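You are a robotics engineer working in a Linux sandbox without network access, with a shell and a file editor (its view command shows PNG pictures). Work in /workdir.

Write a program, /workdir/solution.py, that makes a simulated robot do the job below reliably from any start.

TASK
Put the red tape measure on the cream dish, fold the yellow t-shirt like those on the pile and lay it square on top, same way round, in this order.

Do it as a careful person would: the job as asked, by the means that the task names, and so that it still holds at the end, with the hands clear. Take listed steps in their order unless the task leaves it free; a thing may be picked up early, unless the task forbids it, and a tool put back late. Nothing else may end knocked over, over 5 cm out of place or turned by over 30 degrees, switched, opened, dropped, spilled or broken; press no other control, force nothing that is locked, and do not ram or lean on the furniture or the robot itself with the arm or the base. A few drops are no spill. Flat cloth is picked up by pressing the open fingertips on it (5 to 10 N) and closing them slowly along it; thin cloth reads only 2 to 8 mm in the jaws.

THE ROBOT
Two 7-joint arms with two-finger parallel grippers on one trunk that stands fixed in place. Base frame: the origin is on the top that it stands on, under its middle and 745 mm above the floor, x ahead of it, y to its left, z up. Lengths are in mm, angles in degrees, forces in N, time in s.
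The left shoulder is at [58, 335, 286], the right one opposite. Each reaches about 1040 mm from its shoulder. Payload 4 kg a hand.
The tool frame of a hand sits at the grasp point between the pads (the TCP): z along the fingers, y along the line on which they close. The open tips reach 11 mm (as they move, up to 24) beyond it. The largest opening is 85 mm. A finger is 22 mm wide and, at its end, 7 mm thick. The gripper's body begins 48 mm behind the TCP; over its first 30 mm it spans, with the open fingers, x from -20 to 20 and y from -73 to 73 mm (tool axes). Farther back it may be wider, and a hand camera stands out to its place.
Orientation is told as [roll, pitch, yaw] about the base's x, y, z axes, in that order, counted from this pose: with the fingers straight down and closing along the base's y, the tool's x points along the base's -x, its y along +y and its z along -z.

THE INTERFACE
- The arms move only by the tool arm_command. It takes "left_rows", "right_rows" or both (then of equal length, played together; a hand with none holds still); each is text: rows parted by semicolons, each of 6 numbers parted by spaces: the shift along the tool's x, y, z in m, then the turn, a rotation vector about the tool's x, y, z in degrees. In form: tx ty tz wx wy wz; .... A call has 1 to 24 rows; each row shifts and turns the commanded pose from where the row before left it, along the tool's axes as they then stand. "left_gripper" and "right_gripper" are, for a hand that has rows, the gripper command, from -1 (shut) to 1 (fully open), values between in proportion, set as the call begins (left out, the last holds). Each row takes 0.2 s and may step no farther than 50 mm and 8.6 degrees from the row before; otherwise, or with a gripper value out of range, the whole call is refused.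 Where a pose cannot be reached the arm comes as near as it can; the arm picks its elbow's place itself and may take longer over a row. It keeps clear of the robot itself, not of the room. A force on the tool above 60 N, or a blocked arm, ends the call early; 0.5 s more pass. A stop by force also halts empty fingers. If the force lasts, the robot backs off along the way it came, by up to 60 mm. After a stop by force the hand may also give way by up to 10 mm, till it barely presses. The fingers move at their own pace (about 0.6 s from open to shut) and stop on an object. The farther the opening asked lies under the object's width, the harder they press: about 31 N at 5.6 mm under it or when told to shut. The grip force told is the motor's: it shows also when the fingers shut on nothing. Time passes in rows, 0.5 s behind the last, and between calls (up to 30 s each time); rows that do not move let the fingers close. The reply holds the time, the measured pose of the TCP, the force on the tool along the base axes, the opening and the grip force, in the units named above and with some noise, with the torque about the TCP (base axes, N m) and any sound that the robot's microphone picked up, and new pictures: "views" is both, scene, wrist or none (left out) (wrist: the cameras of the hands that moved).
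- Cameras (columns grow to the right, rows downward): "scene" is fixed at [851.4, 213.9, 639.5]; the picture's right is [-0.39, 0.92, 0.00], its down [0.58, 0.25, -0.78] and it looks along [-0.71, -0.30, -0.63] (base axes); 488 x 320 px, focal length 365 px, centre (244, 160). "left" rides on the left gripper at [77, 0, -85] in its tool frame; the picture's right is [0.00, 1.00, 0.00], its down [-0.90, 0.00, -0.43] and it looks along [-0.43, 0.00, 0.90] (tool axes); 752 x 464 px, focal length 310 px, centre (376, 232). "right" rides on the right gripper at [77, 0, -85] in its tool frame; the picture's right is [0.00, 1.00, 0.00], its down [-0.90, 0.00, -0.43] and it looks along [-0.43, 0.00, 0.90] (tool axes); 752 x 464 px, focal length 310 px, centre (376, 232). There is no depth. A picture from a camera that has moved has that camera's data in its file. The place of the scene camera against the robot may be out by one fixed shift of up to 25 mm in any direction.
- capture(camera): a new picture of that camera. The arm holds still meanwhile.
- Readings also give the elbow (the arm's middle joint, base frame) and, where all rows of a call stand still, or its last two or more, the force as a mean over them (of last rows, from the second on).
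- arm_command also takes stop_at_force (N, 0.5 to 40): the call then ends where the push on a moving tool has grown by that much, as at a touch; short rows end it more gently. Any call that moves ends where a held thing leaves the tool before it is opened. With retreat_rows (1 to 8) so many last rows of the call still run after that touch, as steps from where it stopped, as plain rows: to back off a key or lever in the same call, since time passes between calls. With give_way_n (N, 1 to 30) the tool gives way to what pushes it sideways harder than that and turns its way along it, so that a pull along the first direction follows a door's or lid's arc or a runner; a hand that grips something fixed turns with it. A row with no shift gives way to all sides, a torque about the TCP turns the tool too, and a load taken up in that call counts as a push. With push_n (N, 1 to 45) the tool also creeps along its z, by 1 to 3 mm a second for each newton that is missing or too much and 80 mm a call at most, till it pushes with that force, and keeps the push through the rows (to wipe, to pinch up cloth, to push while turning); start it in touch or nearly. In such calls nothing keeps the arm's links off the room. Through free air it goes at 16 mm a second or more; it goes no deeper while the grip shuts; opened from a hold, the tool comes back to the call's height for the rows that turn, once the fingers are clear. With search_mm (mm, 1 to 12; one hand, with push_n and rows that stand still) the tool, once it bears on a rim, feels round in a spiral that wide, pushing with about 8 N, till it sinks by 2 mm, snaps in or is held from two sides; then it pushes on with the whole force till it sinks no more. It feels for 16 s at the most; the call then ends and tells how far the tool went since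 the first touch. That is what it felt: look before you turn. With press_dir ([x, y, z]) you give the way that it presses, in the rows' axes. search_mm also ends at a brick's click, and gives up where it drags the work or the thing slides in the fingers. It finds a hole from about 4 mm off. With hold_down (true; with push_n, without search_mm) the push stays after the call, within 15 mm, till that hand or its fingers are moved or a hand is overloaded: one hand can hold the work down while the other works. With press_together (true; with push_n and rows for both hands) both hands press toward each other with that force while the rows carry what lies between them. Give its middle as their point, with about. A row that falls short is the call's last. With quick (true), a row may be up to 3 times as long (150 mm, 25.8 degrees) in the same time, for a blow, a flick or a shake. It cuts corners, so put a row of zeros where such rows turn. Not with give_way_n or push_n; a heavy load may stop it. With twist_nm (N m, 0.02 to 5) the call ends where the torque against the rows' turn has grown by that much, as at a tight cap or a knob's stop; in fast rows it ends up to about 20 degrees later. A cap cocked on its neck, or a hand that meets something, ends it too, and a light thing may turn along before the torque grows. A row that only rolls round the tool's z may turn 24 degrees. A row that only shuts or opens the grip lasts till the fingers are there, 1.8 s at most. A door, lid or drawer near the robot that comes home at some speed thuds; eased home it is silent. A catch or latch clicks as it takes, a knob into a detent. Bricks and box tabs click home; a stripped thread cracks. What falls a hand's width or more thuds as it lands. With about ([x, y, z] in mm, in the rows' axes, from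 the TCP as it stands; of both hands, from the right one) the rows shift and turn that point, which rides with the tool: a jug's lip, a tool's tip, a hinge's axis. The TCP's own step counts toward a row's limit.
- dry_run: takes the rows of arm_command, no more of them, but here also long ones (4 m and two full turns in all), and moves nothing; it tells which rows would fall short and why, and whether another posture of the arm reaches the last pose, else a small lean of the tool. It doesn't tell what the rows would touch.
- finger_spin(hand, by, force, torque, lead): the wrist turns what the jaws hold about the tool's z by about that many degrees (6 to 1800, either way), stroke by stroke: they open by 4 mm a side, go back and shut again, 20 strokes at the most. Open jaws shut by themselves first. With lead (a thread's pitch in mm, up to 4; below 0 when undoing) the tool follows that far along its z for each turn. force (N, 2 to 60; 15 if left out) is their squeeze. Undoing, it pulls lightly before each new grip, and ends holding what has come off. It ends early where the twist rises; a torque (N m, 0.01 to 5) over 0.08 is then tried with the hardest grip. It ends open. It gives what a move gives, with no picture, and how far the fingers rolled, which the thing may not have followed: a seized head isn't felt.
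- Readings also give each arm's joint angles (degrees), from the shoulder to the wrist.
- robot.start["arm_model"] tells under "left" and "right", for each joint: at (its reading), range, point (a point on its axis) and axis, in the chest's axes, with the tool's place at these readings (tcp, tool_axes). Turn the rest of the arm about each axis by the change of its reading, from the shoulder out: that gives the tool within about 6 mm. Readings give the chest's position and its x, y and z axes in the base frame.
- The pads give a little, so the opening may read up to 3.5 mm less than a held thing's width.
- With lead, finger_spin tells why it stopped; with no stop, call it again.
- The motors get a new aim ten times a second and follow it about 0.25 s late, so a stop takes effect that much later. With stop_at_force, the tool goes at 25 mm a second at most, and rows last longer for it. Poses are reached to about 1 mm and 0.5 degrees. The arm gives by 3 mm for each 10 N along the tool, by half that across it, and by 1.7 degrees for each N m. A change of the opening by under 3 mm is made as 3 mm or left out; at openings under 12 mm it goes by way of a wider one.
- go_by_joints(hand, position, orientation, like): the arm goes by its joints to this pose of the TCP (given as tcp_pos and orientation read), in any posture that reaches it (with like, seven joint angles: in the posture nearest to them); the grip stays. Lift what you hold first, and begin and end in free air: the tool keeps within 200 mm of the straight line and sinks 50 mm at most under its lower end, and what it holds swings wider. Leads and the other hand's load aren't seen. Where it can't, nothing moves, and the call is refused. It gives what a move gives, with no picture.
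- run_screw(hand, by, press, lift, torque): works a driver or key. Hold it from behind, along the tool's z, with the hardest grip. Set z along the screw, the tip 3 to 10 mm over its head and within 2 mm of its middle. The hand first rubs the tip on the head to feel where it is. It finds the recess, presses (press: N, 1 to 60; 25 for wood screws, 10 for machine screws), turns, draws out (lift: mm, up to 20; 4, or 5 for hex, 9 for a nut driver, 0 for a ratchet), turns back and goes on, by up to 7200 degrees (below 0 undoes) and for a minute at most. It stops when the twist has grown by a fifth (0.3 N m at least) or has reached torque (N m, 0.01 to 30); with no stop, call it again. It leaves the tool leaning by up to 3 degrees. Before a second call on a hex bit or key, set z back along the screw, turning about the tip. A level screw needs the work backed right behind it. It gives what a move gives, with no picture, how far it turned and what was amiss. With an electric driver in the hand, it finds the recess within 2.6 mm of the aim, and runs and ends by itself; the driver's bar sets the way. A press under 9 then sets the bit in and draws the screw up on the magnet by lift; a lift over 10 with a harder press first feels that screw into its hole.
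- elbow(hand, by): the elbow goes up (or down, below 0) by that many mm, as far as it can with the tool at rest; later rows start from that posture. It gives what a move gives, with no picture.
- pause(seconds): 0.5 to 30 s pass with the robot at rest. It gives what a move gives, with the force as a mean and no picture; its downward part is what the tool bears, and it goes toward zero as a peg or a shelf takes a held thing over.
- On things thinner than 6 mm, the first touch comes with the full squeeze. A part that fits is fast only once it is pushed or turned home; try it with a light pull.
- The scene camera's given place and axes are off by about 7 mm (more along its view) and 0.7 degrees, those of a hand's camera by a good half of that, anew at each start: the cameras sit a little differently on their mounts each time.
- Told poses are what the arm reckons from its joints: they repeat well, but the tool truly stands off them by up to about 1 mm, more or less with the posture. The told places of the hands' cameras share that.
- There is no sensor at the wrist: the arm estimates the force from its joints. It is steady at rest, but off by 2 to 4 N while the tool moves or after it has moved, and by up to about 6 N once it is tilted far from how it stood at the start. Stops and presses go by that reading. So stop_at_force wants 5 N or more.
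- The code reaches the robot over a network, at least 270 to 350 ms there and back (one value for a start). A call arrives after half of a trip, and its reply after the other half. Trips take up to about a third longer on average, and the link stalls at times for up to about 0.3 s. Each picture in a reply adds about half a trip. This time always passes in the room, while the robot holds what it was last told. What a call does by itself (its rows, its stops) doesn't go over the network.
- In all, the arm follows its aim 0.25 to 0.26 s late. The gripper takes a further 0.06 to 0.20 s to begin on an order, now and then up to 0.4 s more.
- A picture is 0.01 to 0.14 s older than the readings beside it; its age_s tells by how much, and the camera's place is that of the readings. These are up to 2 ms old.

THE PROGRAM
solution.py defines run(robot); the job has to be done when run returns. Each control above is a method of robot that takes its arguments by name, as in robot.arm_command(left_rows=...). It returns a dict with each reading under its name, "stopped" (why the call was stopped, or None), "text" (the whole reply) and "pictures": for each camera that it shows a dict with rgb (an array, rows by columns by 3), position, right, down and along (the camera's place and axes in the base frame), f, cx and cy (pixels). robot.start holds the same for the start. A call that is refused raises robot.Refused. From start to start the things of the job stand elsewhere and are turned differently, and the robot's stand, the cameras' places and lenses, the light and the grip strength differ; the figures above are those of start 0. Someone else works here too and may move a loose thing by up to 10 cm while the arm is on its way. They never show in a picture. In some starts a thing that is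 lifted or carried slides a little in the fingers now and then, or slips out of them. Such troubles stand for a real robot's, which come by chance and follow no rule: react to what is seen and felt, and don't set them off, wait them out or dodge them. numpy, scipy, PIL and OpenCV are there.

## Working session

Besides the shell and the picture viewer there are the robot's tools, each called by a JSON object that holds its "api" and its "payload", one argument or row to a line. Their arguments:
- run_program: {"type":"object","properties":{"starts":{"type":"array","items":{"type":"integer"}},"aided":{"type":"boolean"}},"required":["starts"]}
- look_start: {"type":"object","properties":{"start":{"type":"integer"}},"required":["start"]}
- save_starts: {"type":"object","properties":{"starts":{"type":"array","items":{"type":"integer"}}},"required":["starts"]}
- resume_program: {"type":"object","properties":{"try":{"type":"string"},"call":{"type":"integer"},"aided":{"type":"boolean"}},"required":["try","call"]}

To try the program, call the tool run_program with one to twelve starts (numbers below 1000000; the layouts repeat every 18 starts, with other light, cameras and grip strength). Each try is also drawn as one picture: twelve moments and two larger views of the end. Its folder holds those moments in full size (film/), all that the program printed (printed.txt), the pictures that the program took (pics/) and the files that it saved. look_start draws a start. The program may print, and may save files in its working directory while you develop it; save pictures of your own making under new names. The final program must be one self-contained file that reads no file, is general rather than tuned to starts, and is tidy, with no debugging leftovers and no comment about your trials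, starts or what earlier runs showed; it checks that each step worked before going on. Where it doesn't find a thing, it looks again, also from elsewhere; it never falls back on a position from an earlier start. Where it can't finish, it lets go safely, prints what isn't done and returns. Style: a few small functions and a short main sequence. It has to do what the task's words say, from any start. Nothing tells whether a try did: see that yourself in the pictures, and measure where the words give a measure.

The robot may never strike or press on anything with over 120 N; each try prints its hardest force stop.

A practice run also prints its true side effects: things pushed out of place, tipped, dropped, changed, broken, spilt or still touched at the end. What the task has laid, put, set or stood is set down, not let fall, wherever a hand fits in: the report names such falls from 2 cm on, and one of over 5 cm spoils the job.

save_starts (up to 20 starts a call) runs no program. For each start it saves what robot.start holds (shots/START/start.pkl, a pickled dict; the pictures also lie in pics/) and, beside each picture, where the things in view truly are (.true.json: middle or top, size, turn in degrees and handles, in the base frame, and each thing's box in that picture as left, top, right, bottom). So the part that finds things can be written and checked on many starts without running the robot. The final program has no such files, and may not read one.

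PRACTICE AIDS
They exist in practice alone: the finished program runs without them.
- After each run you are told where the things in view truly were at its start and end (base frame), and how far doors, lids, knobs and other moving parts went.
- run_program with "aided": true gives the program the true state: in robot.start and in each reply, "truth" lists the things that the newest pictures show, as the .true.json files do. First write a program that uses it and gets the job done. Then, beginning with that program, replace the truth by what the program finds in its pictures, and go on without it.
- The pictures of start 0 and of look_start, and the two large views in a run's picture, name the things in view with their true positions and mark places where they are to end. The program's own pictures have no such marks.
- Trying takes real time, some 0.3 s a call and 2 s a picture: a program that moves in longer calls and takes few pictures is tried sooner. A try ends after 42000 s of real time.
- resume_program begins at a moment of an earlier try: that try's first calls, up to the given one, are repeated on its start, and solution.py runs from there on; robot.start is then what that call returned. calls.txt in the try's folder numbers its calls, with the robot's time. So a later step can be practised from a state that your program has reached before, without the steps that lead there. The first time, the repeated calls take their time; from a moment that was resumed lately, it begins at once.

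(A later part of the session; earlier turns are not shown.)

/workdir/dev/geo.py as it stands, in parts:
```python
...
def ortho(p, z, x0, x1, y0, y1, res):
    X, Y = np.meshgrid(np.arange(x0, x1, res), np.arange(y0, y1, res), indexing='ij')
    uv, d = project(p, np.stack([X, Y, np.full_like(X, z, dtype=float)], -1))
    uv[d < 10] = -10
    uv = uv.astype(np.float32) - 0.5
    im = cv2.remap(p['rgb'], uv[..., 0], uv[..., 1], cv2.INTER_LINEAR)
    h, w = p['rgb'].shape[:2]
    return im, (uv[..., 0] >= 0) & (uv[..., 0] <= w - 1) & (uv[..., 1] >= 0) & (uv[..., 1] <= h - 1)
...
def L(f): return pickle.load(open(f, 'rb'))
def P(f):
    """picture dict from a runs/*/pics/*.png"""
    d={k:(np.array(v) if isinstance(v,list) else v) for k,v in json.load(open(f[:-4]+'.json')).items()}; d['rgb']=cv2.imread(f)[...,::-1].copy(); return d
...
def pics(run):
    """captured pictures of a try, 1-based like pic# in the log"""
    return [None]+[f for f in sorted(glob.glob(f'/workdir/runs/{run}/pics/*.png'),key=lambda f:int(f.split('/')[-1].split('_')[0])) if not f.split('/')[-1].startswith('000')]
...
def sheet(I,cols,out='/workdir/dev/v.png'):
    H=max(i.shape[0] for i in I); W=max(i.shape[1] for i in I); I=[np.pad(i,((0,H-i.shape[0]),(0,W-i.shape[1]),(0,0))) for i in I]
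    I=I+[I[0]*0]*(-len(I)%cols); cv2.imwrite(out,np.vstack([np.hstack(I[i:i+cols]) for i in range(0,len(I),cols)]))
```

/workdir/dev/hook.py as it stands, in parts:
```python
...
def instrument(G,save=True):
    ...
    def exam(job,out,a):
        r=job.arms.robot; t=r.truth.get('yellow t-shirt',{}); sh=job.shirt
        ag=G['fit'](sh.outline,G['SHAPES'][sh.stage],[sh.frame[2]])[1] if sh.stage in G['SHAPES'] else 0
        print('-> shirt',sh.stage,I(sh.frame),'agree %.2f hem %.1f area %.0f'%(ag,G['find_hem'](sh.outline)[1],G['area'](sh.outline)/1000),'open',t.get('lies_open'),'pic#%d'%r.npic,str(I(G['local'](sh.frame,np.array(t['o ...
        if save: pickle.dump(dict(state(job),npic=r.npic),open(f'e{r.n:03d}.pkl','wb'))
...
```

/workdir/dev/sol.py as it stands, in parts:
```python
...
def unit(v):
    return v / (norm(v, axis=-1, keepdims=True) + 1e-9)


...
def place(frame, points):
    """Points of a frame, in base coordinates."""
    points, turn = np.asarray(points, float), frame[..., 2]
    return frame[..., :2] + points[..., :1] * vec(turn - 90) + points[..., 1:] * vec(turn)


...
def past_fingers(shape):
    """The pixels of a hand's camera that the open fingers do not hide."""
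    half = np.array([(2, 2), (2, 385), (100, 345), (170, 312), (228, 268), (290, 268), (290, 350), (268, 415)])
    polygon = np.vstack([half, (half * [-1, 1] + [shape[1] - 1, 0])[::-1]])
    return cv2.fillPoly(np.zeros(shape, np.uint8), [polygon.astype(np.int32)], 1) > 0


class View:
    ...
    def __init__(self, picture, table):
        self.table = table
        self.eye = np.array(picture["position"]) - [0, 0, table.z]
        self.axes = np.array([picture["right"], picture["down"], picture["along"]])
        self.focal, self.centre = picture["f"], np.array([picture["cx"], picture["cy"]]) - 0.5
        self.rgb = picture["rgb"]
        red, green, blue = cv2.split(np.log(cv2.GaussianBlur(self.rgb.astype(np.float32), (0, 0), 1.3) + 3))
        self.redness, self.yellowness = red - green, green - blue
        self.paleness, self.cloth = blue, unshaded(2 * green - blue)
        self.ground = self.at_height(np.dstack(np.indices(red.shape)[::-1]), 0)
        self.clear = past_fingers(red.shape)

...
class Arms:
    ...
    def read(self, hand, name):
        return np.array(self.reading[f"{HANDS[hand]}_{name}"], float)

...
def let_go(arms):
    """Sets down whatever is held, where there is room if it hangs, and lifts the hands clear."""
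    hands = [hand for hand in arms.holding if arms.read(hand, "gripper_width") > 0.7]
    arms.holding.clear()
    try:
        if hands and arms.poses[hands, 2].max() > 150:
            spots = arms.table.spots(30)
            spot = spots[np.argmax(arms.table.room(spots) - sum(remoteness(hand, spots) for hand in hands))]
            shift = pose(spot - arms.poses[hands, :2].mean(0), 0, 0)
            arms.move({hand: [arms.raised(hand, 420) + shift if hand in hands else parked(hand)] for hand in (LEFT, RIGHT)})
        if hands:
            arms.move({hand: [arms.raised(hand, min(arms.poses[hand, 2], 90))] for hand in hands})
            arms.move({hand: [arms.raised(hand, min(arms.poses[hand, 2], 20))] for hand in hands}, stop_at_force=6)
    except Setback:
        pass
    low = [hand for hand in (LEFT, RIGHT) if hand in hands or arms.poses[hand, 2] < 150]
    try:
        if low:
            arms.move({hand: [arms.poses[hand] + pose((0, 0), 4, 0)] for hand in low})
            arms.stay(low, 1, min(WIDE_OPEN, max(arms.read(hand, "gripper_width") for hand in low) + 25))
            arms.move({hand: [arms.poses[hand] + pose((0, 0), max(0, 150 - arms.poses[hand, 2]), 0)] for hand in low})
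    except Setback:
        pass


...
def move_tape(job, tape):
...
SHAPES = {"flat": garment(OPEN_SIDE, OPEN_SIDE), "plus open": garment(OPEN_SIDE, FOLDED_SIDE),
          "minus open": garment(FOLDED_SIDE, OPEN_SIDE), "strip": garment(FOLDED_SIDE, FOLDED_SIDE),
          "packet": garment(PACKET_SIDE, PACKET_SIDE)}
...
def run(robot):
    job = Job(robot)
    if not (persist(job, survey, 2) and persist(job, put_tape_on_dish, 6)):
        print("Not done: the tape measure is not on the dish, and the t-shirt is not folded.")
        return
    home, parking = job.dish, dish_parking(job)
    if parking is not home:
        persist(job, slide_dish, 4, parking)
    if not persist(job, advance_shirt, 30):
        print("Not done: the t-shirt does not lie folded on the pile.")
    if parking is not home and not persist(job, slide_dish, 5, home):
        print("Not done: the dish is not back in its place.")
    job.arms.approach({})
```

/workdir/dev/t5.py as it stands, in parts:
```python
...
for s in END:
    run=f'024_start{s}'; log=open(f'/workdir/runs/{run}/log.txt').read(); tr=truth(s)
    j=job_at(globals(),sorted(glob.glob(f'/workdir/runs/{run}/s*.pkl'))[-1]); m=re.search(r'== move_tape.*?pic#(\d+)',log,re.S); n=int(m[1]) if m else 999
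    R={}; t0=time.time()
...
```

{"api": "run_program", "payload": {
  "starts": [0,2,3,5,6,7,9,10,15,17],
  "aided": true
}}

```text
start 0: the program ran to its end; ended at 437 s after 150 calls; force stops 0; side effects: none; picture: runs/025_start0/film.png
truly, at the start (base frame, mm): red tape measure middle [476.0, 21.0, 5.0], turned -172.0 degrees; cream dish middle [348.0, 204.0, 7.0], turned 157.0 degrees; yellow t-shirt middle [255.0, -157.0, 20.0], its own corners (two of the hem, then the upper outer ends) [[254.0, -138.0, -4.0], [213.0, -191.0, -4.0], [188.0, -225.0, 0.0], [299.0, -69.0, -4.0]], the middle of its top edge [148.0, -200.0, -4.0], 24% lying open; folded yellow t-shirt middle [689.0, 294.0, 43.0]; folded yellow t-shirt middle [685.0, 299.0, 24.0]; folded yellow t-shirt middle [685.0, 291.0, 4.0]
truly, at the end (base frame, mm): red tape measure middle [478.0, 502.0, 10.0], turned -172.0 degrees; cream dish middle [480.0, 506.0, 7.0], turned 156.0 degrees; yellow t-shirt middle [340.0, 77.0, 23.0], its own corners (two of the hem, then the upper outer ends) [[256.0, 30.0, -4.0], [358.0, 92.0, -4.0], [413.0, 81.0, -4.0], [358.0, 99.0, 67.0]], the middle of its top edge [281.0, 139.0, 28.0], 17% lying open; shallow palm tray middle [457.0, 679.0, 17.0], turned 39.0 degrees

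start 2: the program ran to its end; ended at 459 s after 192 calls; force stops 0; side effects: none; picture: runs/025_start2/film.png
truly, at the start (base frame, mm): red tape measure middle [329.0, 73.0, 2.0], turned 110.0 degrees; cream dish middle [439.0, 384.0, 4.0], turned 151.0 degrees; yellow t-shirt middle [206.0, -153.0, 17.0], its own corners (two of the hem, then the upper outer ends) [[203.0, -134.0, -7.0], [170.0, -193.0, -7.0], [150.0, -230.0, -3.0], [236.0, -59.0, -7.0]], the middle of its top edge [107.0, -212.0, -7.0], 24% lying open; folded yellow t-shirt middle [628.0, 214.0, 40.0]; folded yellow t-shirt middle [624.0, 219.0, 21.0]; folded yellow t-shirt middle [624.0, 210.0, 1.0]; shallow palm tray middle [455.0, 630.0, 14.0], turned 35.0 degrees
truly, at the end (base frame, mm): red tape measure middle [436.0, 380.0, 7.0], turned 111.0 degrees; cream dish middle [439.0, 382.0, 4.0], turned 151.0 degrees; yellow t-shirt middle [299.0, 26.0, 0.0], its own corners (two of the hem, then the upper outer ends) [[382.0, 226.0, 2.0], [487.0, 82.0, -7.0], [418.0, -180.0, -5.0], [88.0, 135.0, 9.0]], the middle of its top edge [180.0, -98.0, -5.0], 76% lying open; folded yellow t-shirt middle [628.0, 214.0, 40.0]; folded yellow t-shirt middle [624.0, 219.0, 21.0]; folded yellow t-shirt middle [624.0, 210.0, 1.0]

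start 3: the program ran to its end; ended at 434 s after 183 calls; force stops 0; side effects: none; picture: runs/025_start3/film.png
truly, at the start (base frame, mm): red tape measure middle [372.0, -95.0, 8.0], turned 83.0 degrees; cream dish middle [353.0, 138.0, 10.0], turned 109.0 degrees; yellow t-shirt middle [199.0, -105.0, 24.0], its own corners (two of the hem, then the upper outer ends) [[193.0, -88.0, -1.0], [170.0, -150.0, -1.0], [156.0, -190.0, 3.0], [214.0, -8.0, -1.0]], the middle of its top edge [111.0, -179.0, -1.0], 24% lying open; folded yellow t-shirt middle [557.0, 324.0, 46.0]; folded yellow t-shirt middle [553.0, 329.0, 27.0]; folded yellow t-shirt middle [555.0, 321.0, 7.0]
truly, at the end (base frame, mm): red tape measure middle [358.0, 473.0, 13.0], turned 93.0 degrees; cream dish middle [360.0, 479.0, 10.0], turned 111.0 degrees; yellow t-shirt middle [556.0, 292.0, 72.0], its own corners (two of the hem, then the upper outer ends) [[457.0, 361.0, 73.0], [485.0, 385.0, 68.0], [527.0, 281.0, 86.0], [582.0, 328.0, 74.0]], the middle of its top edge [512.0, 221.0, 85.0], 29% lying open; shallow palm tray middle [464.0, 648.0, 20.0], turned 38.0 degrees; folded yellow t-shirt middle [558.0, 324.0, 45.0]; folded yellow t-shirt middle [553.0, 329.0, 26.0]; folded yellow t-shirt middle [555.0, 321.0, 7.0]

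start 5: the program ran to its end; ended at 436 s after 178 calls; force stops 0; side effects: tee pile tipped; palm tray was pushed out of place; tee pile was pushed out of place; tee pile is still touched; picture: runs/025_start5/film.png
truly, at the start (base frame, mm): red tape measure middle [218.0, 134.0, 10.0], turned -77.0 degrees; cream dish middle [326.0, 53.0, 12.0], turned 81.0 degrees; yellow t-shirt middle [121.0, -114.0, 25.0], its own corners (two of the hem, then the upper outer ends) [[113.0, -97.0, 1.0], [95.0, -161.0, 1.0], [84.0, -202.0, 5.0], [128.0, -16.0, 1.0]], the middle of its top edge [38.0, -193.0, 1.0], 24% lying open; folded yellow t-shirt middle [446.0, 302.0, 48.0]; folded yellow t-shirt middle [441.0, 306.0, 29.0]; folded yellow t-shirt middle [443.0, 298.0, 9.0]
truly, at the end (base frame, mm): red tape measure middle [187.0, 481.0, 15.0], turned -76.0 degrees; cream dish middle [182.0, 487.0, 12.0], turned 85.0 degrees; yellow t-shirt middle [284.0, 40.0, 5.0], its own corners (two of the hem, then the upper outer ends) [[113.0, -84.0, 1.0], [120.0, 78.0, 23.0], [307.0, 289.0, 11.0], [423.0, -165.0, -16.0]], the middle of its top edge [462.0, 81.0, 1.0], 86% lying open; folded yellow t-shirt middle [280.0, 223.0, 234.0]; folded yellow t-shirt middle [441.0, 317.0, 27.0]; folded yellow t-shirt middle [443.0, 307.0, 9.0]

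start 6: the program ran to its end; ended at 430 s after 175 calls; force stops 0; side effects: none; picture: runs/025_start6/film.png
truly, at the start (base frame, mm): red tape measure middle [431.0, 170.0, 7.0], turned -95.0 degrees; cream dish middle [391.0, 440.0, 8.0], turned 99.0 degrees; yellow t-shirt middle [258.0, -141.0, 22.0], its own corners (two of the hem, then the upper outer ends) [[256.0, -123.0, -2.0], [221.0, -179.0, -2.0], [199.0, -215.0, 2.0], [293.0, -49.0, -2.0]], the middle of its top edge [156.0, -195.0, -2.0], 24% lying open; folded yellow t-shirt middle [732.0, 282.0, 45.0]; folded yellow t-shirt middle [730.0, 288.0, 26.0]; folded yellow t-shirt middle [727.0, 280.0, 6.0]; shallow palm tray middle [528.0, 661.0, 19.0], turned 37.0 degrees
truly, at the end (base frame, mm): red tape measure middle [394.0, 437.0, 12.0], turned -96.0 degrees; cream dish middle [392.0, 440.0, 8.0], turned 99.0 degrees; yellow t-shirt middle [352.0, 48.0, 7.0], its own corners (two of the hem, then the upper outer ends) [[201.0, 174.0, -2.0], [228.0, 220.0, 0.0], [428.0, -65.0, 51.0], [318.0, -35.0, -2.0]], the middle of its top edge [443.0, -54.0, 7.0], 67% lying open; folded yellow t-shirt middle [732.0, 282.0, 45.0]; folded yellow t-shirt middle [730.0, 288.0, 26.0]; folded yellow t-shirt middle [727.0, 280.0, 6.0]

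start 7: the program ran to its end; ended at 434 s after 200 calls; force stops 0; side effects: none; picture: runs/025_start7/film.png
truly, at the start (base frame, mm): red tape measure middle [139.0, 54.0, 8.0], turned 175.0 degrees; cream dish middle [38.0, 175.0, 10.0], turned -84.0 degrees; yellow t-shirt middle [206.0, -114.0, 24.0], its own corners (two of the hem, then the upper outer ends) [[187.0, -113.0, 0.0], [237.0, -158.0, 0.0], [268.0, -186.0, 4.0], [120.0, -65.0, -1.0]], the middle of its top edge [241.0, -224.0, 0.0], 24% lying open
truly, at the end (base frame, mm): red tape measure middle [144.0, 248.0, 13.0], turned 178.0 degrees; cream dish middle [149.0, 249.0, 10.0], turned -81.0 degrees; yellow t-shirt middle [206.0, -114.0, 24.0], its own corners (two of the hem, then the upper outer ends) [[187.0, -113.0, -1.0], [237.0, -158.0, 0.0], [268.0, -185.0, 4.0], [120.0, -65.0, -1.0]], the middle of its top edge [241.0, -224.0, 0.0], 24% lying open; folded yellow t-shirt middle [194.0, 525.0, 47.0]; folded yellow t-shirt middle [187.0, 525.0, 27.0]; folded yellow t-shirt middle [195.0, 521.0, 8.0]

start 9: the program ran to its end; ended at 492 s after 194 calls; force stops 0; side effects: none; picture: runs/025_start9/film.png
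truly, at the start (base frame, mm): red tape measure middle [401.0, 179.0, 10.0], turned 53.0 degrees; cream dish middle [253.0, 258.0, 11.0], turned -130.0 degrees; yellow t-shirt middle [257.0, -137.0, 25.0], its own corners (two of the hem, then the upper outer ends) [[247.0, -121.0, 1.0], [239.0, -187.0, 1.0], [235.0, -229.0, 5.0], [248.0, -39.0, 1.0]], the middle of its top edge [188.0, -229.0, 1.0], 24% lying open; folded yellow t-shirt middle [530.0, 435.0, 48.0]; folded yellow t-shirt middle [525.0, 439.0, 29.0]; folded yellow t-shirt middle [528.0, 431.0, 9.0]
truly, at the end (base frame, mm): red tape measure middle [185.0, 555.0, 15.0], turned 52.0 degrees; cream dish middle [181.0, 567.0, 11.0], turned -129.0 degrees; yellow t-shirt middle [307.0, 140.0, 10.0], its own corners (two of the hem, then the upper outer ends) [[341.0, 314.0, 5.0], [405.0, 252.0, 4.0], [325.0, -22.0, 1.0], [416.0, 53.0, 2.0]], the middle of its top edge [162.0, 18.0, 13.0], 50% lying open; folded yellow t-shirt middle [530.0, 435.0, 48.0]; folded yellow t-shirt middle [525.0, 439.0, 29.0]; folded yellow t-shirt middle [528.0, 431.0, 9.0]

start 10: the program ran to its end; ended at 466 s after 193 calls; force stops 0; side effects: none; picture: runs/025_start10/film.png
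truly, at the start (base frame, mm): red tape measure middle [226.0, 211.0, 9.0], turned 126.0 degrees; cream dish middle [38.0, 201.0, 11.0], turned -81.0 degrees; yellow t-shirt middle [223.0, -185.0, 25.0], its own corners (two of the hem, then the upper outer ends) [[204.0, -182.0, 0.0], [249.0, -231.0, 1.0], [278.0, -262.0, 5.0], [142.0, -127.0, 0.0]], the middle of its top edge [248.0, -297.0, 1.0], 24% lying open; folded yellow t-shirt middle [283.0, 410.0, 48.0]; folded yellow t-shirt middle [277.0, 411.0, 28.0]; folded yellow t-shirt middle [283.0, 405.0, 9.0]
truly, at the end (base frame, mm): red tape measure middle [43.0, 195.0, 14.0], turned 127.0 degrees; cream dish middle [39.0, 200.0, 11.0], turned -81.0 degrees; yellow t-shirt middle [242.0, -123.0, 25.0], its own corners (two of the hem, then the upper outer ends) [[268.0, -184.0, 4.0], [261.0, -32.0, 1.0], [168.0, -123.0, 0.0], [273.0, -88.0, 59.0]], the middle of its top edge [162.0, -133.0, 33.0], 17% lying open; folded yellow t-shirt middle [283.0, 410.0, 48.0]; folded yellow t-shirt middle [277.0, 411.0, 28.0]; folded yellow t-shirt middle [283.0, 405.0, 9.0]

start 15: the program ran to its end; ended at 411 s after 174 calls; force stops 0; side effects: none; picture: runs/025_start15/film.png
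truly, at the start (base frame, mm): red tape measure middle [295.0, 275.0, 1.0], turned -143.0 degrees; cream dish middle [311.0, 460.0, 2.0], turned 123.0 degrees; yellow t-shirt middle [130.0, -78.0, 16.0], its own corners (two of the hem, then the upper outer ends) [[123.0, -60.0, -8.0], [103.0, -124.0, -8.0], [91.0, -164.0, -4.0], [140.0, 21.0, -8.0]], the middle of its top edge [45.0, -155.0, -8.0], 24% lying open; folded yellow t-shirt middle [668.0, 324.0, 39.0]; shallow palm tray middle [425.0, 704.0, 13.0], turned 36.0 degrees; folded yellow t-shirt middle [665.0, 329.0, 20.0]; folded yellow t-shirt middle [665.0, 320.0, 0.0]
truly, at the end (base frame, mm): red tape measure middle [307.0, 454.0, 6.0], turned -143.0 degrees; cream dish middle [311.0, 460.0, 2.0], turned 123.0 degrees; yellow t-shirt middle [617.0, 261.0, 37.0], its own corners (two of the hem, then the upper outer ends) [[600.0, 394.0, 69.0], [622.0, 417.0, 69.0], [549.0, 249.0, 0.0], [650.0, 173.0, 7.0]], the middle of its top edge [540.0, 143.0, -8.0], 34% lying open; shallow palm tray middle [425.0, 704.0, 13.0], turned 36.0 degrees

start 17: the program ran to its end; ended at 445 s after 178 calls; force stops 0; side effects: palm tray was pushed out of place; picture: runs/025_start17/film.png
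truly, at the start (base frame, mm): red tape measure middle [94.0, -175.0, 8.0], turned 144.0 degrees; cream dish middle [504.0, -161.0, 10.0], turned 139.0 degrees; yellow t-shirt middle [200.0, 107.0, 24.0], its own corners (two of the hem, then the upper outer ends) [[215.0, 95.0, 0.0], [200.0, 160.0, 0.0], [190.0, 201.0, 4.0], [241.0, 17.0, -1.0]], the middle of its top edge [234.0, 217.0, 0.0], 24% lying open; folded yellow t-shirt middle [190.0, -509.0, 47.0]; shallow palm tray middle [615.0, -548.0, 21.0], turned -88.0 degrees; folded yellow t-shirt middle [196.0, -510.0, 27.0]; folded yellow t-shirt middle [190.0, -505.0, 8.0]
truly, at the end (base frame, mm): red tape measure middle [642.0, -519.0, 13.0], turned 138.0 degrees; cream dish middle [643.0, -521.0, 10.0], turned 130.0 degrees; yellow t-shirt middle [354.0, -14.0, 6.0], its own corners (two of the hem, then the upper outer ends) [[515.0, -138.0, 12.0], [503.0, -167.0, 17.0], [305.0, 73.0, 9.0], [279.0, 53.0, 35.0]], the middle of its top edge [215.0, 110.0, 0.0], 45% lying open
```

```bash
cd /workdir; cat > dev/sum.py <<'E'
# compact one-paragraph summary per try: sum.py runprefix...
import sys,glob,re
for a in sys.argv[1:]:
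  for d in sorted(glob.glob(f'/workdir/runs/{a}' if 'start' in a else f'/workdir/runs/{a}*'),key=lambda d:int(d.split('start')[-1])):
    out=[]; n=0
    for l in open(d+'/log.txt'):
        l=l.rstrip()
        if m:=re.match(r'  (\d+) ',l): n=m[1]
        if m:=re.match(r'== (\w+) call (\d+)',l):
            if out and out[-1].startswith('make_room@'+m[2]): out.pop()
            if m[1]!='survey' or m[2]!='0': out.append(f'{m[1]}@{m[2]}')
        elif m:=re.match(r'-> shirt (.*?) \[.*agree (\S+) hem (\S+) area (\S+) open (\S+) (pic#\d+)',l): out.append(f'<{m[1]} '+(f'a{m[2]}' if m[2]!='0.00' else f'h{m[3]}')+f' o{m[5]} e{n}>')
        elif l.startswith(('Setback','Not done','REFUSED','CRASH','!!')) or re.match(r'\w*Error',l): out.append(f'!{n}:'+l.replace('Setback: ','').replace('; the commanded pose is now the measured one','')[:90]+'!')
        elif m:=re.search(r'NOTE.*?\(row \d+: (.*?);',l): out.append('('+m[1][:40]+')')
        elif l.startswith('-> result'): out.append(l[3:])
    print('##',d.split('/')[-1],*out)
E
python3 dev/sum.py 025
```

```text
## 025_start0 <crumpled h24.8 o0.24 e24> move_tape@34 slide_dish@48 slide_dish@55 unfold@57 !72:the cloth's edge is not where it was! <crumpled h33.4 o0.17 e84> unfold@84 !84:the arms have no way there! <crumpled h11.5 o0.17 e88> unfold@88 !92:stopped in row 8 (right hand): the arm was blocked! <crumpled h16.8 o0.17 e99> unfold@99 !103:no cloth under the hand! (the arm would meet the other arm) !104:an arm fell short! <crumpled h17.7 o0.17 e109> unfold@109 (the arm would meet the other arm) !111:an arm fell short! <crumpled h17.8 o0.17 e116> unfold@116 (the arm would meet the other arm) !117:an arm fell short! <crumpled h14.2 o0.17 e121> unfold@121 (the arm would meet the other arm) !123:an arm fell short! <crumpled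 h18.5 o0.17 e128> unfold@128 !133:no cloth under the hand! (the arm would meet the other arm) !134:an arm fell short! <hem out h11.0 o0.17 e141> lay_flat@141 !145:the cloth's edge is not where it was! <crumpled h18.4 o0.17 e150> unfold@150
## 025_start2 <crumpled h23.4 o0.24 e24> move_tape@34 unfold@48 !61:the cloth's edge is not where it was! <crumpled h35.6 o0.18 e73> unfold@73 !88:the cloth's edge is not where it was! <crumpled h45.4 o0.16 e99> unfold@99 !113:the cloth's edge is not where it was! <crumpled h35.9 o0.18 e123> unfold@123 lay_by_sleeves@142 <hem out h9.8 o0.45 e155> lay_flat@155 <hem out h9.9 o0.45 e172> lay_flat@172 <hem out h8.0 o0.76 e192> lay_flat@192
## 025_start3 <crumpled h24.0 o0.24 e22> move_tape@32 slide_dish@46 slide_dish@54 unfold@56 lay_by_sleeves@75 <hem out h3.7 o0.71 e85> lay_flat@85 <flat a0.99 o0.93 e104> fold_side@104 <minus open a0.90 o0.68 e119> fold_side@119 <strip a0.99 o0.48 e134> fold_in_half@134 <packet a0.97 o0.26 e148> lay_on_pile@148 slide_dish@165 !171:the fingers came down on something! slide_dish@174 !180:the fingers came down on something! slide_dish@183
## 025_start5 <crumpled h23.1 o0.24 e23> move_tape@34 !39:the tape measure was missed! move_tape@49 slide_dish@63 slide_dish@72 unfold@77 !96:stopped in row 2 (left hand): the held thing left the tool! <crumpled h38.9 o0.19 e108> unfold@108 (the arm would meet the robot's body) !123:an arm fell short! <hem out h9.4 o0.35 e133> lay_flat@133 <hem out h10.8 o0.8 e158> lay_flat@158 <crumpled h14.0 o0.86 e178> unfold@178
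## 025_start6 <crumpled h24.0 o0.24 e24> move_tape@34 unfold@48 lay_by_sleeves@67 !70:a hand has lost its hold! <crumpled h44.4 o0.16 e87> unfold@87 lay_by_sleeves@108 <hem out h10.9 o0.47 e120> lay_flat@120 <hem out h9.1 o0.54 e138> lay_flat@138 <hem out h5.5 o0.66 e157> lay_flat@157 <hem out h6.7 o0.67 e175> lay_flat@175
## 025_start7 <crumpled h22.7 o0.24 e24> move_tape@34 !41:the tape measure was missed! move_tape@52 slide_dish@67 (the arm would meet the robot's body) !76:an arm fell short! slide_dish@79 (the arm would meet the robot's body) !89:an arm fell short! slide_dish@92 (the arm would meet the robot's body) !98:an arm fell short! slide_dish@101 (the arm would meet the robot's body) !106:an arm fell short! unfold@109 (the arm would meet the robot's body) !112:an arm fell short! <crumpled h24.7 o0.24 e119> unfold@119 (the arm would meet the robot's body) !122:an arm fell short! <crumpled h23.4 o0.24 e129> unfold@129 (the arm would meet the robot's body) !132:an arm fell short! <crumpled h23.6 o0.24 e139> unfold@139 (the arm would meet the robot's body) !142:an arm fell short! <crumpled h23.2 o0.24 e149> unfold@149 (the arm would meet the robot's body) !152:an arm fell short! <crumpled h23.8 o0.24 e159> unfold@159 (the arm would meet the robot's body) !162:an arm fell short! <crumpled h23.9 o0.24 e170> unfold@170 (the arm would meet the robot's body) !173:an arm fell short! <crumpled h25.3 o0.24 e180> unfold@180 (the arm would meet the robot's body) !183:an arm fell short! <crumpled h24.6 o0.24 e190> unfold@190 (the arm would meet the robot's body) !193:an arm fell short! <crumpled h23.0 o0.24 e200> unfold@200
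## 025_start9 <crumpled h25.8 o0.24 e24> move_tape@34 slide_dish@49 slide_dish@56 slide_dish@67 unfold@69 lay_by_sleeves@88 <hem out h5.4 o0.72 e98> lay_flat@98 <flat a0.79 o0.93 e118> fold_side@118 <plus open a0.85 o0.69 e134> fold_side@134 <strip a0.96 o0.46 e148> make_room@148 <crumpled h17.8 o0.46 e163> unfold@163 lay_by_sleeves@183 <hem out h10.8 o0.5 e194> lay_flat@194
## 025_start10 <crumpled h22.6 o0.24 e24> move_tape@34 !40:the tape measure was missed! move_tape@50 unfold@67 !81:the cloth's edge is not where it was! <crumpled h40.2 o0.17 e92> unfold@92 !106:the cloth's edge is not where it was! <crumpled h36.5 o0.18 e118> unfold@118 !132:the cloth's edge is not where it was! <crumpled h41.6 o0.15 e142> unfold@142 !156:the cloth's edge is not where it was! <crumpled h32.8 o0.19 e168> unfold@168 !183:the cloth's edge is not where it was! <crumpled h38.9 o0.17 e193> unfold@193
## 025_start15 <crumpled h25.5 o0.24 e22> move_tape@32 unfold@46 lay_by_sleeves@65 <hem out h8.1 o0.68 e74> lay_flat@74 <flat a0.87 o0.95 e94> fold_side@94 <plus open a0.89 o0.68 e111> fold_side@111 <strip a0.99 o0.47 e126> make_room@126 <strip a0.97 o0.49 e141> fold_in_half@141 <packet a1.00 o0.25 e155> lay_on_pile@155
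## 025_start17 <crumpled h24.8 o0.24 e25> move_tape@37 !43:the tape measure was missed! move_tape@53 slide_dish@67 slide_dish@76 unfold@78 lay_by_sleeves@99 <hem out h4.2 o0.65 e112> lay_flat@112 <flat a0.86 o0.93 e132> fold_side@132 <minus open a0.93 o0.7 e147> fold_side@147 <strip a0.74 o0.45 e161> fold_in_half@161 !169:the fingers shut on nothing! <crumpled h21.1 o0.45 e178> unfold@178
```

```bash
cd /workdir; cat > dev/c.sh <<'E'
# c.sh run from to : call lines
awk -v a=$2 -v b=$3 '/^  [0-9]+ /{n=$1} n>=a && n<=b' /workdir/runs/$1/log.txt | cut -c1-${4:-200}
E
bash dev/c.sh 025_start5 35 39;  bash dev/c.sh 025_start17 41 43; bash dev/c.sh 025_start2 48 66; bash dev/c.sh 025_start3 56 85
```

```text
  35 t=92  l:[319,419,345][0,0,180] F[1,1,0] w85.2 q[-11,-5,7,18] r:[221,138,216][0,0,-120] F[2,1,-1] w85.2 q[65,30,-10,-16] 
  36 pic#16 right
  37 t=95  r:[214,134,54][0,0,-120] F[2,2,-1] w80.4 q[66,42,-8,-18] 
  38 t=97  r:[215,134,27][0,0,-120] F[2,0,1] w80.4 q[66,45,-8,-19] stop_at_force 
  39 t=98  r:[215,134,27][0,0,-120] F[2,1,0] w40.4 q[66,45,-8,-19] 
Setback: the tape measure was missed
  41 t=112  l:[93,-178,50][1,-3,120] F[0,-1,0] w79.9 q[81,46,-5,-26] 
  42 t=114  l:[95,-181,32][0,-4,120] F[-1,-2,2] w79.9 q[82,48,-5,-27] stop_at_force STOP stopped in row 1 (left hand): the force on the tool changed by as much as was asked; the commanded pose now lie
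  43 t=116  l:[98,-182,40][0,-4,120] F[3,1,14] w40.5 q[82,48,-4,-28] 
Setback: the tape measure was missed
  48 pic#19 left
-> found tape measure [430, 374] err [-6, -6]
-> site tail_need [347, -239, 100] 0.0
-> site hem_out_need [75, 175, 326] 0.5
-> site flat_need [412, -166, 117] 4.9
-> site tail_need [536, -134, 120] 0.0
-> site hem_out_need [75, 175, 326] 0.5
-> site flat_need [412, -166, 117] 4.9
-> parking [433, 378] [433, 378]
== unfold call 48 t=119 real=143
-> site tail_need [347, -239, 100] 0.0
  49 t=124  l:[320,419,335][0,0,-180] F[0,-2,1] w85.3 q[-27,-4,-7,20] r:[239,-14,206][0,0,168] F[0,-2,2] w85.3 q[55,15,-7,-74] 
  50 pic#20 right
  51 t=127  r:[240,-24,20][2,0,168] F[-1,-1,2] w50.4 q[57,37,-3,-78] 
  52 t=128  r:[240,-24,17][2,0,168] F[-1,0,4] w50.4 q[58,37,-3,-78] push_n 
  53 t=130  r:[238,-31,19][2,0,168] F[0,2,7] w33.5 q[58,37,-2,-78] push_n 
  54 t=131  r:[236,-39,19][3,0,168] F[1,0,8] w16.6 q[58,36,-2,-78] push_n 
  55 t=132  r:[235,-47,20][4,0,168] F[0,3,8] w2.9 q[58,36,-2,-77] push_n 
  56 t=136  r:[283,124,477][-6,-2,165] F[-3,-2,0] w2.9 q[60,27,-6,-80] 
  57 t=139  r:[346,-240,194][0,0,165] F[0,1,2] w2.9 q[24,8,8,-30] 
  58 t=142  l:[281,124,205][0,0,135] F[0,1,1] w85.3 q[8,10,-39,-7] 
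  59 pic#21 left
  60 t=146  l:[459,621,204][0,0,154] F[1,-2,-1] w85.3 q[-43,31,-11,57] 
  61 pic#22 left
Setback: the cloth's edge is not where it was
  62 t=150  l:[320,418,334][0,0,180] F[0,-1,-1] w85.3 q[-33,-4,-13,20] r:[300,30,435][0,0,165] F[0,0,-1] w2.9 q[51,17,-7,-73] 
  63 t=152  r:[300,30,104][0,0,165] F[-1,0,2] w2.9 q[53,32,-4,-74] 
  64 t=156  r:[300,31,36][0,0,165] F[-1,-1,6] w2.9 q[54,39,-3,-74] stop_at_force 
  65 t=157  r:[300,31,40][0,0,165] F[1,-1,3] w2.9 q[54,39,-3,-74] 
  66 t=158  r:[300,31,40][0,0,165] F[1,-1,3] w27.7 q[54,39,-3,-74] 
  56 pic#22 left
-> found dish [355, 475] err [-5, -4]
== unfold call 56 t=136 real=173
-> site tail_need [553, -167, 140] 0.0
  57 t=142  l:[320,420,342][0,0,180] F[1,1,0] w85.1 q[-31,-4,-11,21] r:[221,34,211][0,0,156] F[0,-1,-1] w85.1 q[61,18,-6,-91] 
  58 pic#23 right
  59 t=145  r:[214,24,28][1,0,156] F[-1,-1,-1] w50.5 q[64,38,-3,-94] 
  60 t=147  r:[214,25,22][1,0,156] F[-2,0,6] w50.5 q[64,38,-3,-94] push_n 
  61 t=148  r:[211,18,24][2,0,156] F[0,-1,9] w31.4 q[65,38,-3,-95] push_n 
  62 t=150  r:[208,10,25][2,0,156] F[-2,-1,10] w16.5 q[65,37,-3,-95] push_n 
  63 t=151  r:[205,4,25][4,0,156] F[-1,2,7] w2.6 q[65,37,-3,-95] push_n 
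  64 t=156  r:[271,71,482][0,2,-155] F[-2,-1,-2] w2.6 q[56,22,-12,-41] 
  65 t=159  r:[553,-167,202][0,0,-155] F[-1,-2,-2] w2.6 q[16,34,-4,5] 
  66 t=163  l:[272,72,213][0,0,135] F[0,2,-1] w85.1 q[11,16,-48,-21] 
  67 t=166 go_by_joints l:[272,73,213][0,0,135] F[1,1,-1] w85.1 q[43,10,-8,-7] 
  68 pic#24 left
  69 t=171  l:[273,69,213][0,0,53] F[0,2,-1] w85.1 q[33,12,-22,70] 
  70 pic#25 left
  71 t=174  l:[283,62,27][-1,0,53] F[-1,0,0] w50.5 q[43,35,-10,58] 
  72 t=175  l:[284,60,22][-2,0,53] F[-1,1,6] w50.8 q[44,36,-9,57] push_n 
  73 t=177  l:[291,55,24][-2,0,53] F[-1,0,9] w34.0 q[44,36,-9,58] push_n 
  74 t=178  l:[298,51,25][-3,0,53] F[0,1,9] w14.9 q[44,36,-9,58] push_n 
  75 t=180  l:[302,47,25][-4,0,54] F[-1,3,8] w2.3 q[44,36,-8,57] push_n 
== lay_by_sleeves call 75 t=180 real=773
-> site hem_out_need [74, 187, 330] 0.0
  76 t=186  l:[460,136,353][0,0,-152] F[1,2,-1] w2.0 q[34,18,11,-50] r:[362,-174,385][0,0,-126] F[0,-1,-2] w2.6 q[15,4,-13,26] 
  77 t=187  l:[491,129,388][0,0,-121] F[0,0,-1] w2.0 q[35,23,17,-79] r:[324,-150,391][0,0,-120] F[1,-1,-2] w2.6 q[18,1,-16,25] 
  78 t=191  l:[519,180,391][0,0,-121] F[-2,0,-1] w2.0 q[28,24,18,-72] r:[294,-199,392][0,0,-120] F[0,2,-1] w2.6 q[15,-6,-12,33] stop_at_force STOP stopped in row 14 (right hand): the force on the tool
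  79 t=196  l:[326,288,29][-1,-8,-121] F[0,1,0] w2.0 q[0,32,-1,-41] r:[109,-77,29][0,-7,-120] F[1,-1,2] w2.6 q[68,33,-12,-32] 
  80 t=197  l:[326,289,28][-1,-8,-121] F[0,2,-1] w28.1 q[0,32,-1,-40] r:[110,-77,29][0,-7,-121] F[-1,0,-1] w28.1 q[68,33,-12,-33] 
  81 t=199  l:[287,311,128][-1,-8,-120] F[0,0,1] w28.1 q[0,11,5,-45] r:[72,-55,129][-5,-6,-120] F[-1,0,-2] w28.1 q[58,17,-27,-26] 
  82 t=203  l:[320,419,342][0,0,180] F[-1,1,-1] w85.1 q[1,-5,18,17] r:[335,33,352][0,0,-135] F[-2,-1,-1] w85.1 q[43,20,-14,-12] 
  83 pic#26 right
  84 t=207  l:[320,421,343][0,0,-180] F[0,1,0] w85.1 q[1,-6,18,17] r:[509,80,353][0,1,-135] F[0,-1,-1] w85.1 q[39,45,-11,0] 
  85 pic#27 right
-> shirt hem out [103, 166, -34] agree 0.00 hem 3.7 area 105 open 0.71 pic#27 [[141,422],[-155,428],[-232,120],[187,127]]
== lay_flat call 85 t=207 real=1055
-> site flat_need [488, -118, 130] 1.2
```

```bash
cd /workdir; for s in 5 7 10 17; do grep -A8 -m1 "== move_tape" runs/025_start$s/log.txt | grep -E "w[48]0" | tail -2| cut -c1-120;  grep -m3 "found tape" runs/025_start$s/log.txt; done; grep -A8 -m1 "== move_tape" runs/024_start5/log.txt | cut -c1-150;  bash dev/c.sh 025_start5 50 55 130; python3 - <<'E'
import sys; sys.path.insert(0,'/workdir/dev')
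from geo import *
I=[]
for s in (5,17):
    log=open(f'runs/025_start{s}/log.txt').read(); n=int(re.search(r'== move_tape.*?pic#(\d+)',log,re.S)[1])
    for i in (n-1,n,n+3): I.append(cv2.resize(cv2.imread(pics(f'025_start{s}')[i]),None,fx=.6,fy=.6))
sheet(I,3)
E
```

```text
  39 t=98  r:[215,134,27][0,0,-120] F[2,1,0] w40.4 q[66,45,-8,-19] 
  40 t=100  r:[215,133,32][0,0,-120] F[1,0,-2] w40.4 q[66,45,-8,-19] 
-> found tape measure [222, 139] err [4, 5]
-> found tape measure [221, 139] err [3, 5]
-> found tape measure [198, 193] err [5, 3]
  40 t=102  r:[144,60,27][0,0,-180] F[-1,-1,2] w80.4 q[71,38,-9,-89] stop_at_force 
  41 t=104  r:[144,60,27][0,0,-180] F[-1,0,2] w40.4 q[71,38,-9,-89] 
-> found tape measure [142, 55] err [3, 1]
-> found tape measure [143, 55] err [4, 1]
-> found tape measure [196, 55] err [4, 0]
  40 t=98  r:[222,207,26][0,0,-180] F[2,-2,-1] w40.5 q[70,52,-6,-77] 
  41 t=99  r:[222,207,30][0,0,-180] F[2,-1,-1] w40.5 q[70,51,-6,-77] 
-> found tape measure [227, 204] err [1, -7]
-> found tape measure [227, 203] err [1, -8]
-> found tape measure [208, 132] err [2, -7]
  43 t=116  l:[98,-182,40][0,-4,120] F[3,1,14] w40.5 q[82,48,-4,-28] 
  44 t=117  l:[97,-182,41][0,-4,120] F[3,-2,8] w40.5 q[82,48,-5,-27] 
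-> found tape measure [97, -175] err [3, 0]
-> found tape measure [97, -173] err [3, 2]
-> found tape measure [124, -151] err [4, 2]
== move_tape call 32 t=73 real=80
  33 t=78  l:[321,420,344][0,0,180] F[0,0,1] w84.8 r:[225,138,217][0,0,-120] F[0,1,-1] w85.2 
  34 pic#16 right
  35 t=82  r:[215,134,54][0,0,-120] F[2,1,0] w80.4 
  36 t=84  r:[215,133,27][0,0,-120] F[4,1,0] w80.4 stop_at_force 
  37 t=85  r:[215,134,28][0,0,-120] F[4,1,1] w52.0 
  38 t=88  r:[331,52,62][0,0,-120] F[2,1,0] w52.0 
  39 t=91  r:[330,54,33][0,0,-120] F[1,1,-1] w52.0 stop_at_force STOP stopped in row 12 (right hand): the force on the tool changed by as much as was 
  40 t=93  r:[330,54,33][0,0,-120] F[1,1,-1] w66.0 
  50 t=125  l:[320,420,344][0,0,-180] F[0,-1,0] w85.2 q[16,-7,32,15] r:[200,193,211][0,0,-120] F[2,0,-2] w85.2 q[66,37,-17,-23] 
  51 pic#20 right
  52 t=128  r:[192,188,54][0,0,-120] F[1,2,-1] w80.4 q[67,47,-14,-26] 
  53 t=130  r:[191,189,27][0,0,-120] F[1,2,-2] w80.4 q[68,50,-13,-27] stop_at_force 
  54 t=131  r:[191,189,28][0,0,-120] F[1,2,-1] w52.0 q[68,50,-13,-27] 
  55 t=134  r:[325,47,61][0,0,-120] F[2,1,-1] w52.0 q[45,40,-15,-8] 
```

View /workdir/dev/v.png

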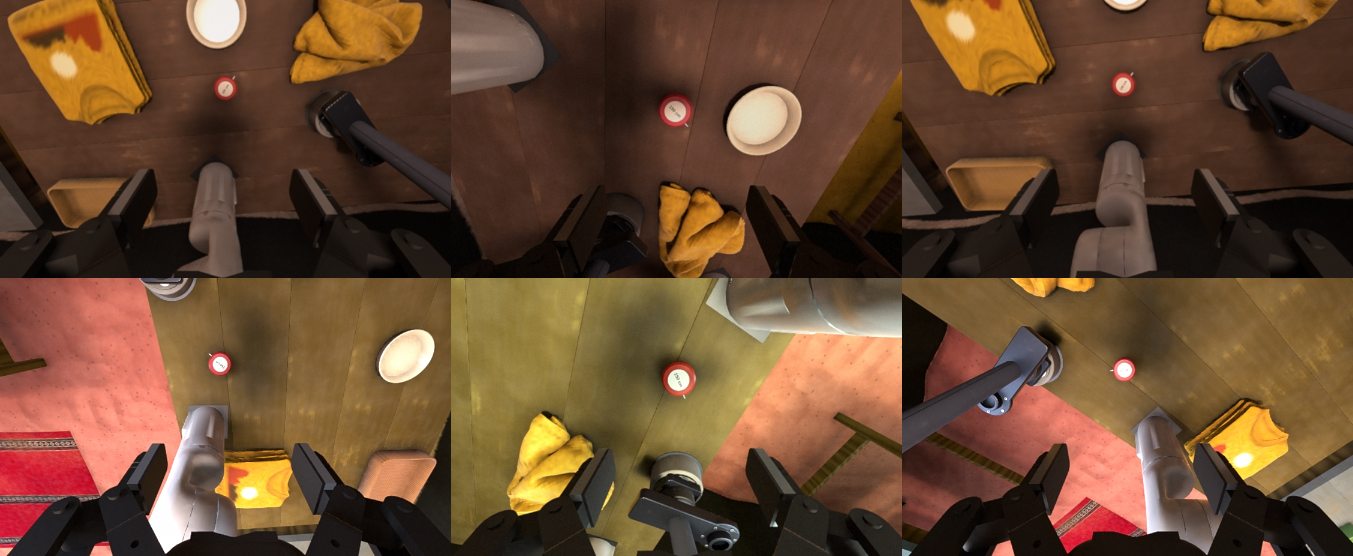

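```bash
cd /workdir; cat > dev/ex.py <<'E'
# ex.py cols res run:e<call> | run:p<pic#> ... : ortho crops of the examine results / pictures
import sys; sys.path.insert(0,'/workdir/dev')
from sol import *
from geo import *
cols,res=int(sys.argv[1]),float(sys.argv[2]); I=[]; R=float(__import__('os').environ.get('R',330))
for a in sys.argv[3:]:
    run,items=a.split(':'); run=run.replace('_','_start') if 'start' not in run else run
    for it in (items.split(',') if items!='all' else [f.split('/')[-1][:-4] for f in sorted(glob.glob(f'/workdir/runs/{run}/e*.pkl'))]):
        st=L(f'/workdir/runs/{run}/e{int(it[1:]):03d}.pkl') if it[0]=='e' else L(sorted(glob.glob(f'/workdir/runs/{run}/s*.pkl'))[-1])
        z=st['table']['z']; F=pics(run)
        if it[0]=='e': stage,fr,ol=st['shirt'][:3]; c=(ol.min(0)+ol.max(0))/2; ps=[P(F[st['npic']-i]) for i in ((1,0) if stage not in('packet','crumpled','hem out') else (0,))]; h=5
        else:
            ps=[P(F[int(it[1:])])]; p=ps[0]; c=p['position'][:2]+77*unit(p['along'][:2]); h=5 if it[0]=='p' else 65
        im=None
        for p in ps:
            o,ok=ortho(p,z+h,c[0]-R,c[0]+R,c[1]-R,c[1]+R,res); m,_=ortho(dict(p,rgb=past_fingers(p['rgb'].shape[:2]).astype(np.uint8)),z+h,c[0]-R,c[0]+R,c[1]-R,c[1]+R,res)
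            if im is None: im=o
            else: im[m>0]=o[m>0]
        im=(255*(im[...,::-1]/255)**0.8).astype(np.uint8).copy(); px=lambda q:((np.asarray(q)[...,:2]-c+R)/res)[...,::-1].astype(np.int32)
        if it[0]=='e':
            cv2.polylines(im,[px(ol)],True,(255,255,0),1)
            if stage!='crumpled': cv2.polylines(im,[px(place(fr,SHAPES.get(stage,SHAPES['flat'])))],True,(255,0,255),1)
            t=st['truth'].get('yellow t-shirt')
            for k,q in zip(('h','H','s','S','c'),[*t['own_corners'],[v for kk,v in t.items() if 'top_edge' in kk or 'top edge' in kk][0]] if t else []): cv2.putText(im,k,tuple((px(np.array(q))+[-4,4]).tolist()),0,0.45,(0,0,255),2)
        if it[0]=='q': cv2.polylines(im,[px(place(st['job']['pile'],SHAPES['packet']))],True,(255,0,255),1)
        cv2.putText(im,run.replace('start','')+' '+it+' '+(stage if it[0]=='e' else ''),(3,12),0,0.42,(0,255,0),1); I.append(im)
sheet(I,cols)
E
python3 -c "
import sys; sys.path.insert(0,'dev')
from geo import *; print(L('runs/025_start3/e085.pkl')['truth']['yellow t-shirt'].keys())"; bash dev/c.sh 025_start3 148 166;  bash dev/c.sh 025_start15 158 175
```

```text
dict_keys(['name', 'centre', 'corners', 'top_z', 'own_corners', 'lies_open', 'neck'])
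  148 pic#43 right
-> shirt packet [455, -110, 129] agree 0.97 hem 25.5 area 38 open 0.26 pic#43 [[-29,31],[14,31],[-58,94],[17,107]]
== lay_on_pile call 148 t=351 real=1863
  149 t=358  l:[549,322,352][0,0,180] F[-1,1,-1] w85.1 q[2,25,2,0] r:[320,-420,342][0,0,-180] F[0,1,-3] w85.1 q[-1,-5,16,17] 
  150 pic#44 left
-> found pile [550, 322, -38] err [-7, -2]
  151 t=362  l:[501,-43,211][0,0,-141] F[1,2,-2] w85.1 q[43,41,7,-76] r:[383,-140,212][0,0,-141] F[-1,0,-3] w85.1 q[24,16,-8,6] 
  152 pic#45 left
  153 pic#46 right
  154 t=366  l:[483,-20,35][6,0,-141] F[0,1,-1] w58.4 q[42,47,5,-72] r:[363,-117,34][6,0,-141] F[0,0,1] w58.4 q[39,35,-1,-16] 
  155 t=368  l:[484,-20,28][6,0,-141] F[-1,2,4] w58.4 q[42,48,4,-72] r:[363,-118,30][6,0,-141] F[-2,2,2] w58.4 q[39,36,-1,-16] push_n 
  156 t=370  l:[490,-27,30][8,0,-141] F[-1,1,9] w38.9 q[41,47,4,-72] r:[369,-123,30][7,0,-141] F[-4,2,3] w38.9 q[40,36,0,-16] push_n 
  157 t=371  l:[495,-34,31][10,0,-141] F[-1,1,8] w19.1 q[40,47,3,-70] r:[374,-130,31][10,0,-141] F[-2,1,5] w17.2 q[44,36,4,-20] push_n 
  158 t=373  l:[499,-38,31][17,0,-141] F[-1,1,4] w6.3 q[38,45,0,-68] r:[378,-135,30][17,0,-141] F[-1,1,4] w5.0 q[54,38,12,-27] push_n 
  159 t=379  l:[649,309,257][0,0,-129] F[-1,1,-2] w6.3 q[9,41,15,-47] r:[551,183,255][1,14,-129] F[-1,0,-1] w4.3 q[42,50,-12,0] 
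  160 t=381  l:[672,328,257][0,0,-128] F[-1,1,-2] w6.3 q[6,45,15,-46] r:[575,201,256][2,15,-128] F[0,-1,-1] w4.3 q[43,56,-12,3] 
  161 t=385  l:[547,420,92][20,0,-128] F[-1,1,-1] w6.3 q[-22,35,0,-3] r:[452,294,89][20,10,-126] F[-1,0,-2] w4.3 q[67,69,0,-20] 
  162 t=391  l:[547,420,92][20,0,-128] F[-1,1,-1] w28.4 q[-22,35,0,-3] r:[452,295,89][20,10,-126] F[-1,0,-2] w28.4 q[67,69,0,-20] 
  163 t=394  l:[512,447,191][20,0,-128] F[0,0,-2] w28.4 q[-24,22,4,-7] r:[416,320,189][19,15,-125] F[-1,-1,-2] w28.4 q[70,62,0,-20] 
  164 t=400  l:[550,321,352][0,0,-180] F[1,0,-2] w85.1 q[1,25,0,-1] r:[318,-418,342][0,0,180] F[0,0,-3] w84.8 q[7,-6,23,15] 
  165 pic#47 left
== slide_dish call 165 t=400 real=2323
  166 t=405  l:[356,475,352][0,0,-135] F[-1,1,-1] w85.1 q[-14,2,13,-18] r:[319,-422,342][0,0,180] F[-1,1,-1] w84.8 q[6,-6,23,16] 
  158 t=374  l:[448,168,204][0,-4,-83] F[0,-1,0] w85.3 q[34,21,19,-107] r:[467,15,206][0,0,-83] F[0,-1,-2] w85.3 q[32,36,-15,50] 
  159 pic#47 left
  160 pic#48 right
  161 t=377  l:[417,166,25][3,-5,-83] F[-1,0,1] w58.0 q[29,36,8,-96] r:[436,11,25][6,-1,-83] F[0,0,1] w58.4 q[39,45,-8,37] 
  162 t=379  l:[418,165,22][3,-5,-83] F[-1,0,3] w58.0 q[28,37,8,-96] r:[437,11,21][6,-1,-83] F[0,0,4] w58.4 q[39,46,-8,37] push_n 
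  163 t=380  l:[427,165,21][5,-5,-83] F[-4,0,5] w38.9 q[29,37,8,-96] r:[446,13,23][8,-1,-83] F[-2,0,8] w39.3 q[40,46,-7,36] push_n 
  164 t=382  l:[435,166,22][8,-5,-83] F[-3,0,7] w19.5 q[29,37,8,-96] r:[454,14,24][11,0,-83] F[-2,-1,7] w19.5 q[42,45,-5,34] push_n 
  165 t=384  l:[442,168,22][15,-5,-84] F[-1,-1,5] w4.0 q[31,37,7,-96] r:[461,14,24][18,0,-83] F[-1,1,2] w4.8 q[50,44,4,26] push_n 
  166 t=390  l:[576,246,251][6,-2,-114] F[-1,-1,3] w3.6 q[19,28,20,-62] r:[511,99,249][5,13,-114] F[0,0,-1] w4.8 q[38,36,-11,17] 
  167 t=392  l:[774,299,250][8,8,-136] F[-2,-1,0] w3.6 q[7,54,17,-42] r:[661,185,247][0,24,-137] F[2,1,-1] w4.8 q[39,57,-5,2] 
  168 t=396  l:[678,423,83][20,0,-137] F[-1,-1,0] w3.6 q[-15,49,5,-7] r:[560,309,81][16,24,-133] F[2,2,0] w4.4 q[62,71,8,-23] 
  169 t=398  l:[679,423,83][20,0,-137] F[-1,-1,0] w27.5 q[-15,49,5,-7] r:[560,309,81][16,24,-133] F[1,2,-1] w27.5 q[62,71,8,-23] 
  170 t=400  l:[650,458,184][20,0,-137] F[-1,-1,1] w27.5 q[-18,40,6,-8] r:[530,342,180][17,30,-133] F[1,2,-1] w27.5 q[66,65,10,-26] 
  171 t=406  l:[669,329,337][0,0,-178] F[0,0,1] w85.3 q[2,46,8,0] r:[327,-388,328][0,0,-178] F[1,0,-1] w84.8 q[11,-6,21,12] 
  172 t=407  l:[665,325,343][0,0,-180] F[-1,0,0] w85.3 q[2,46,8,2] r:[323,-420,335][0,0,-180] F[0,1,0] w84.8 q[8,-5,25,17] 
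  173 pic#49 left
  174 t=411  l:[320,421,334][0,0,180] F[-1,0,1] w85.3 q[-7,-5,11,18] r:[319,-421,333][0,0,180] F[1,0,1] w84.8 q[8,-6,24,16] 
END
```

```bash
cd /workdir; sed -i "s/\[v for kk,v in t.items() if 'top_edge' in kk or 'top edge' in kk\]\[0\]/t['neck']/" dev/ex.py; python3 dev/ex.py 6 2.2 025_3:e85,e104,e119,e134,e148,q47 025_15:e74,e94,e111,e141,e155,q49 025_9:e98,e118,e134,e148,e163,e194 025_17:e112,e132,e147,e161,e178
```

```text
(no output)
```

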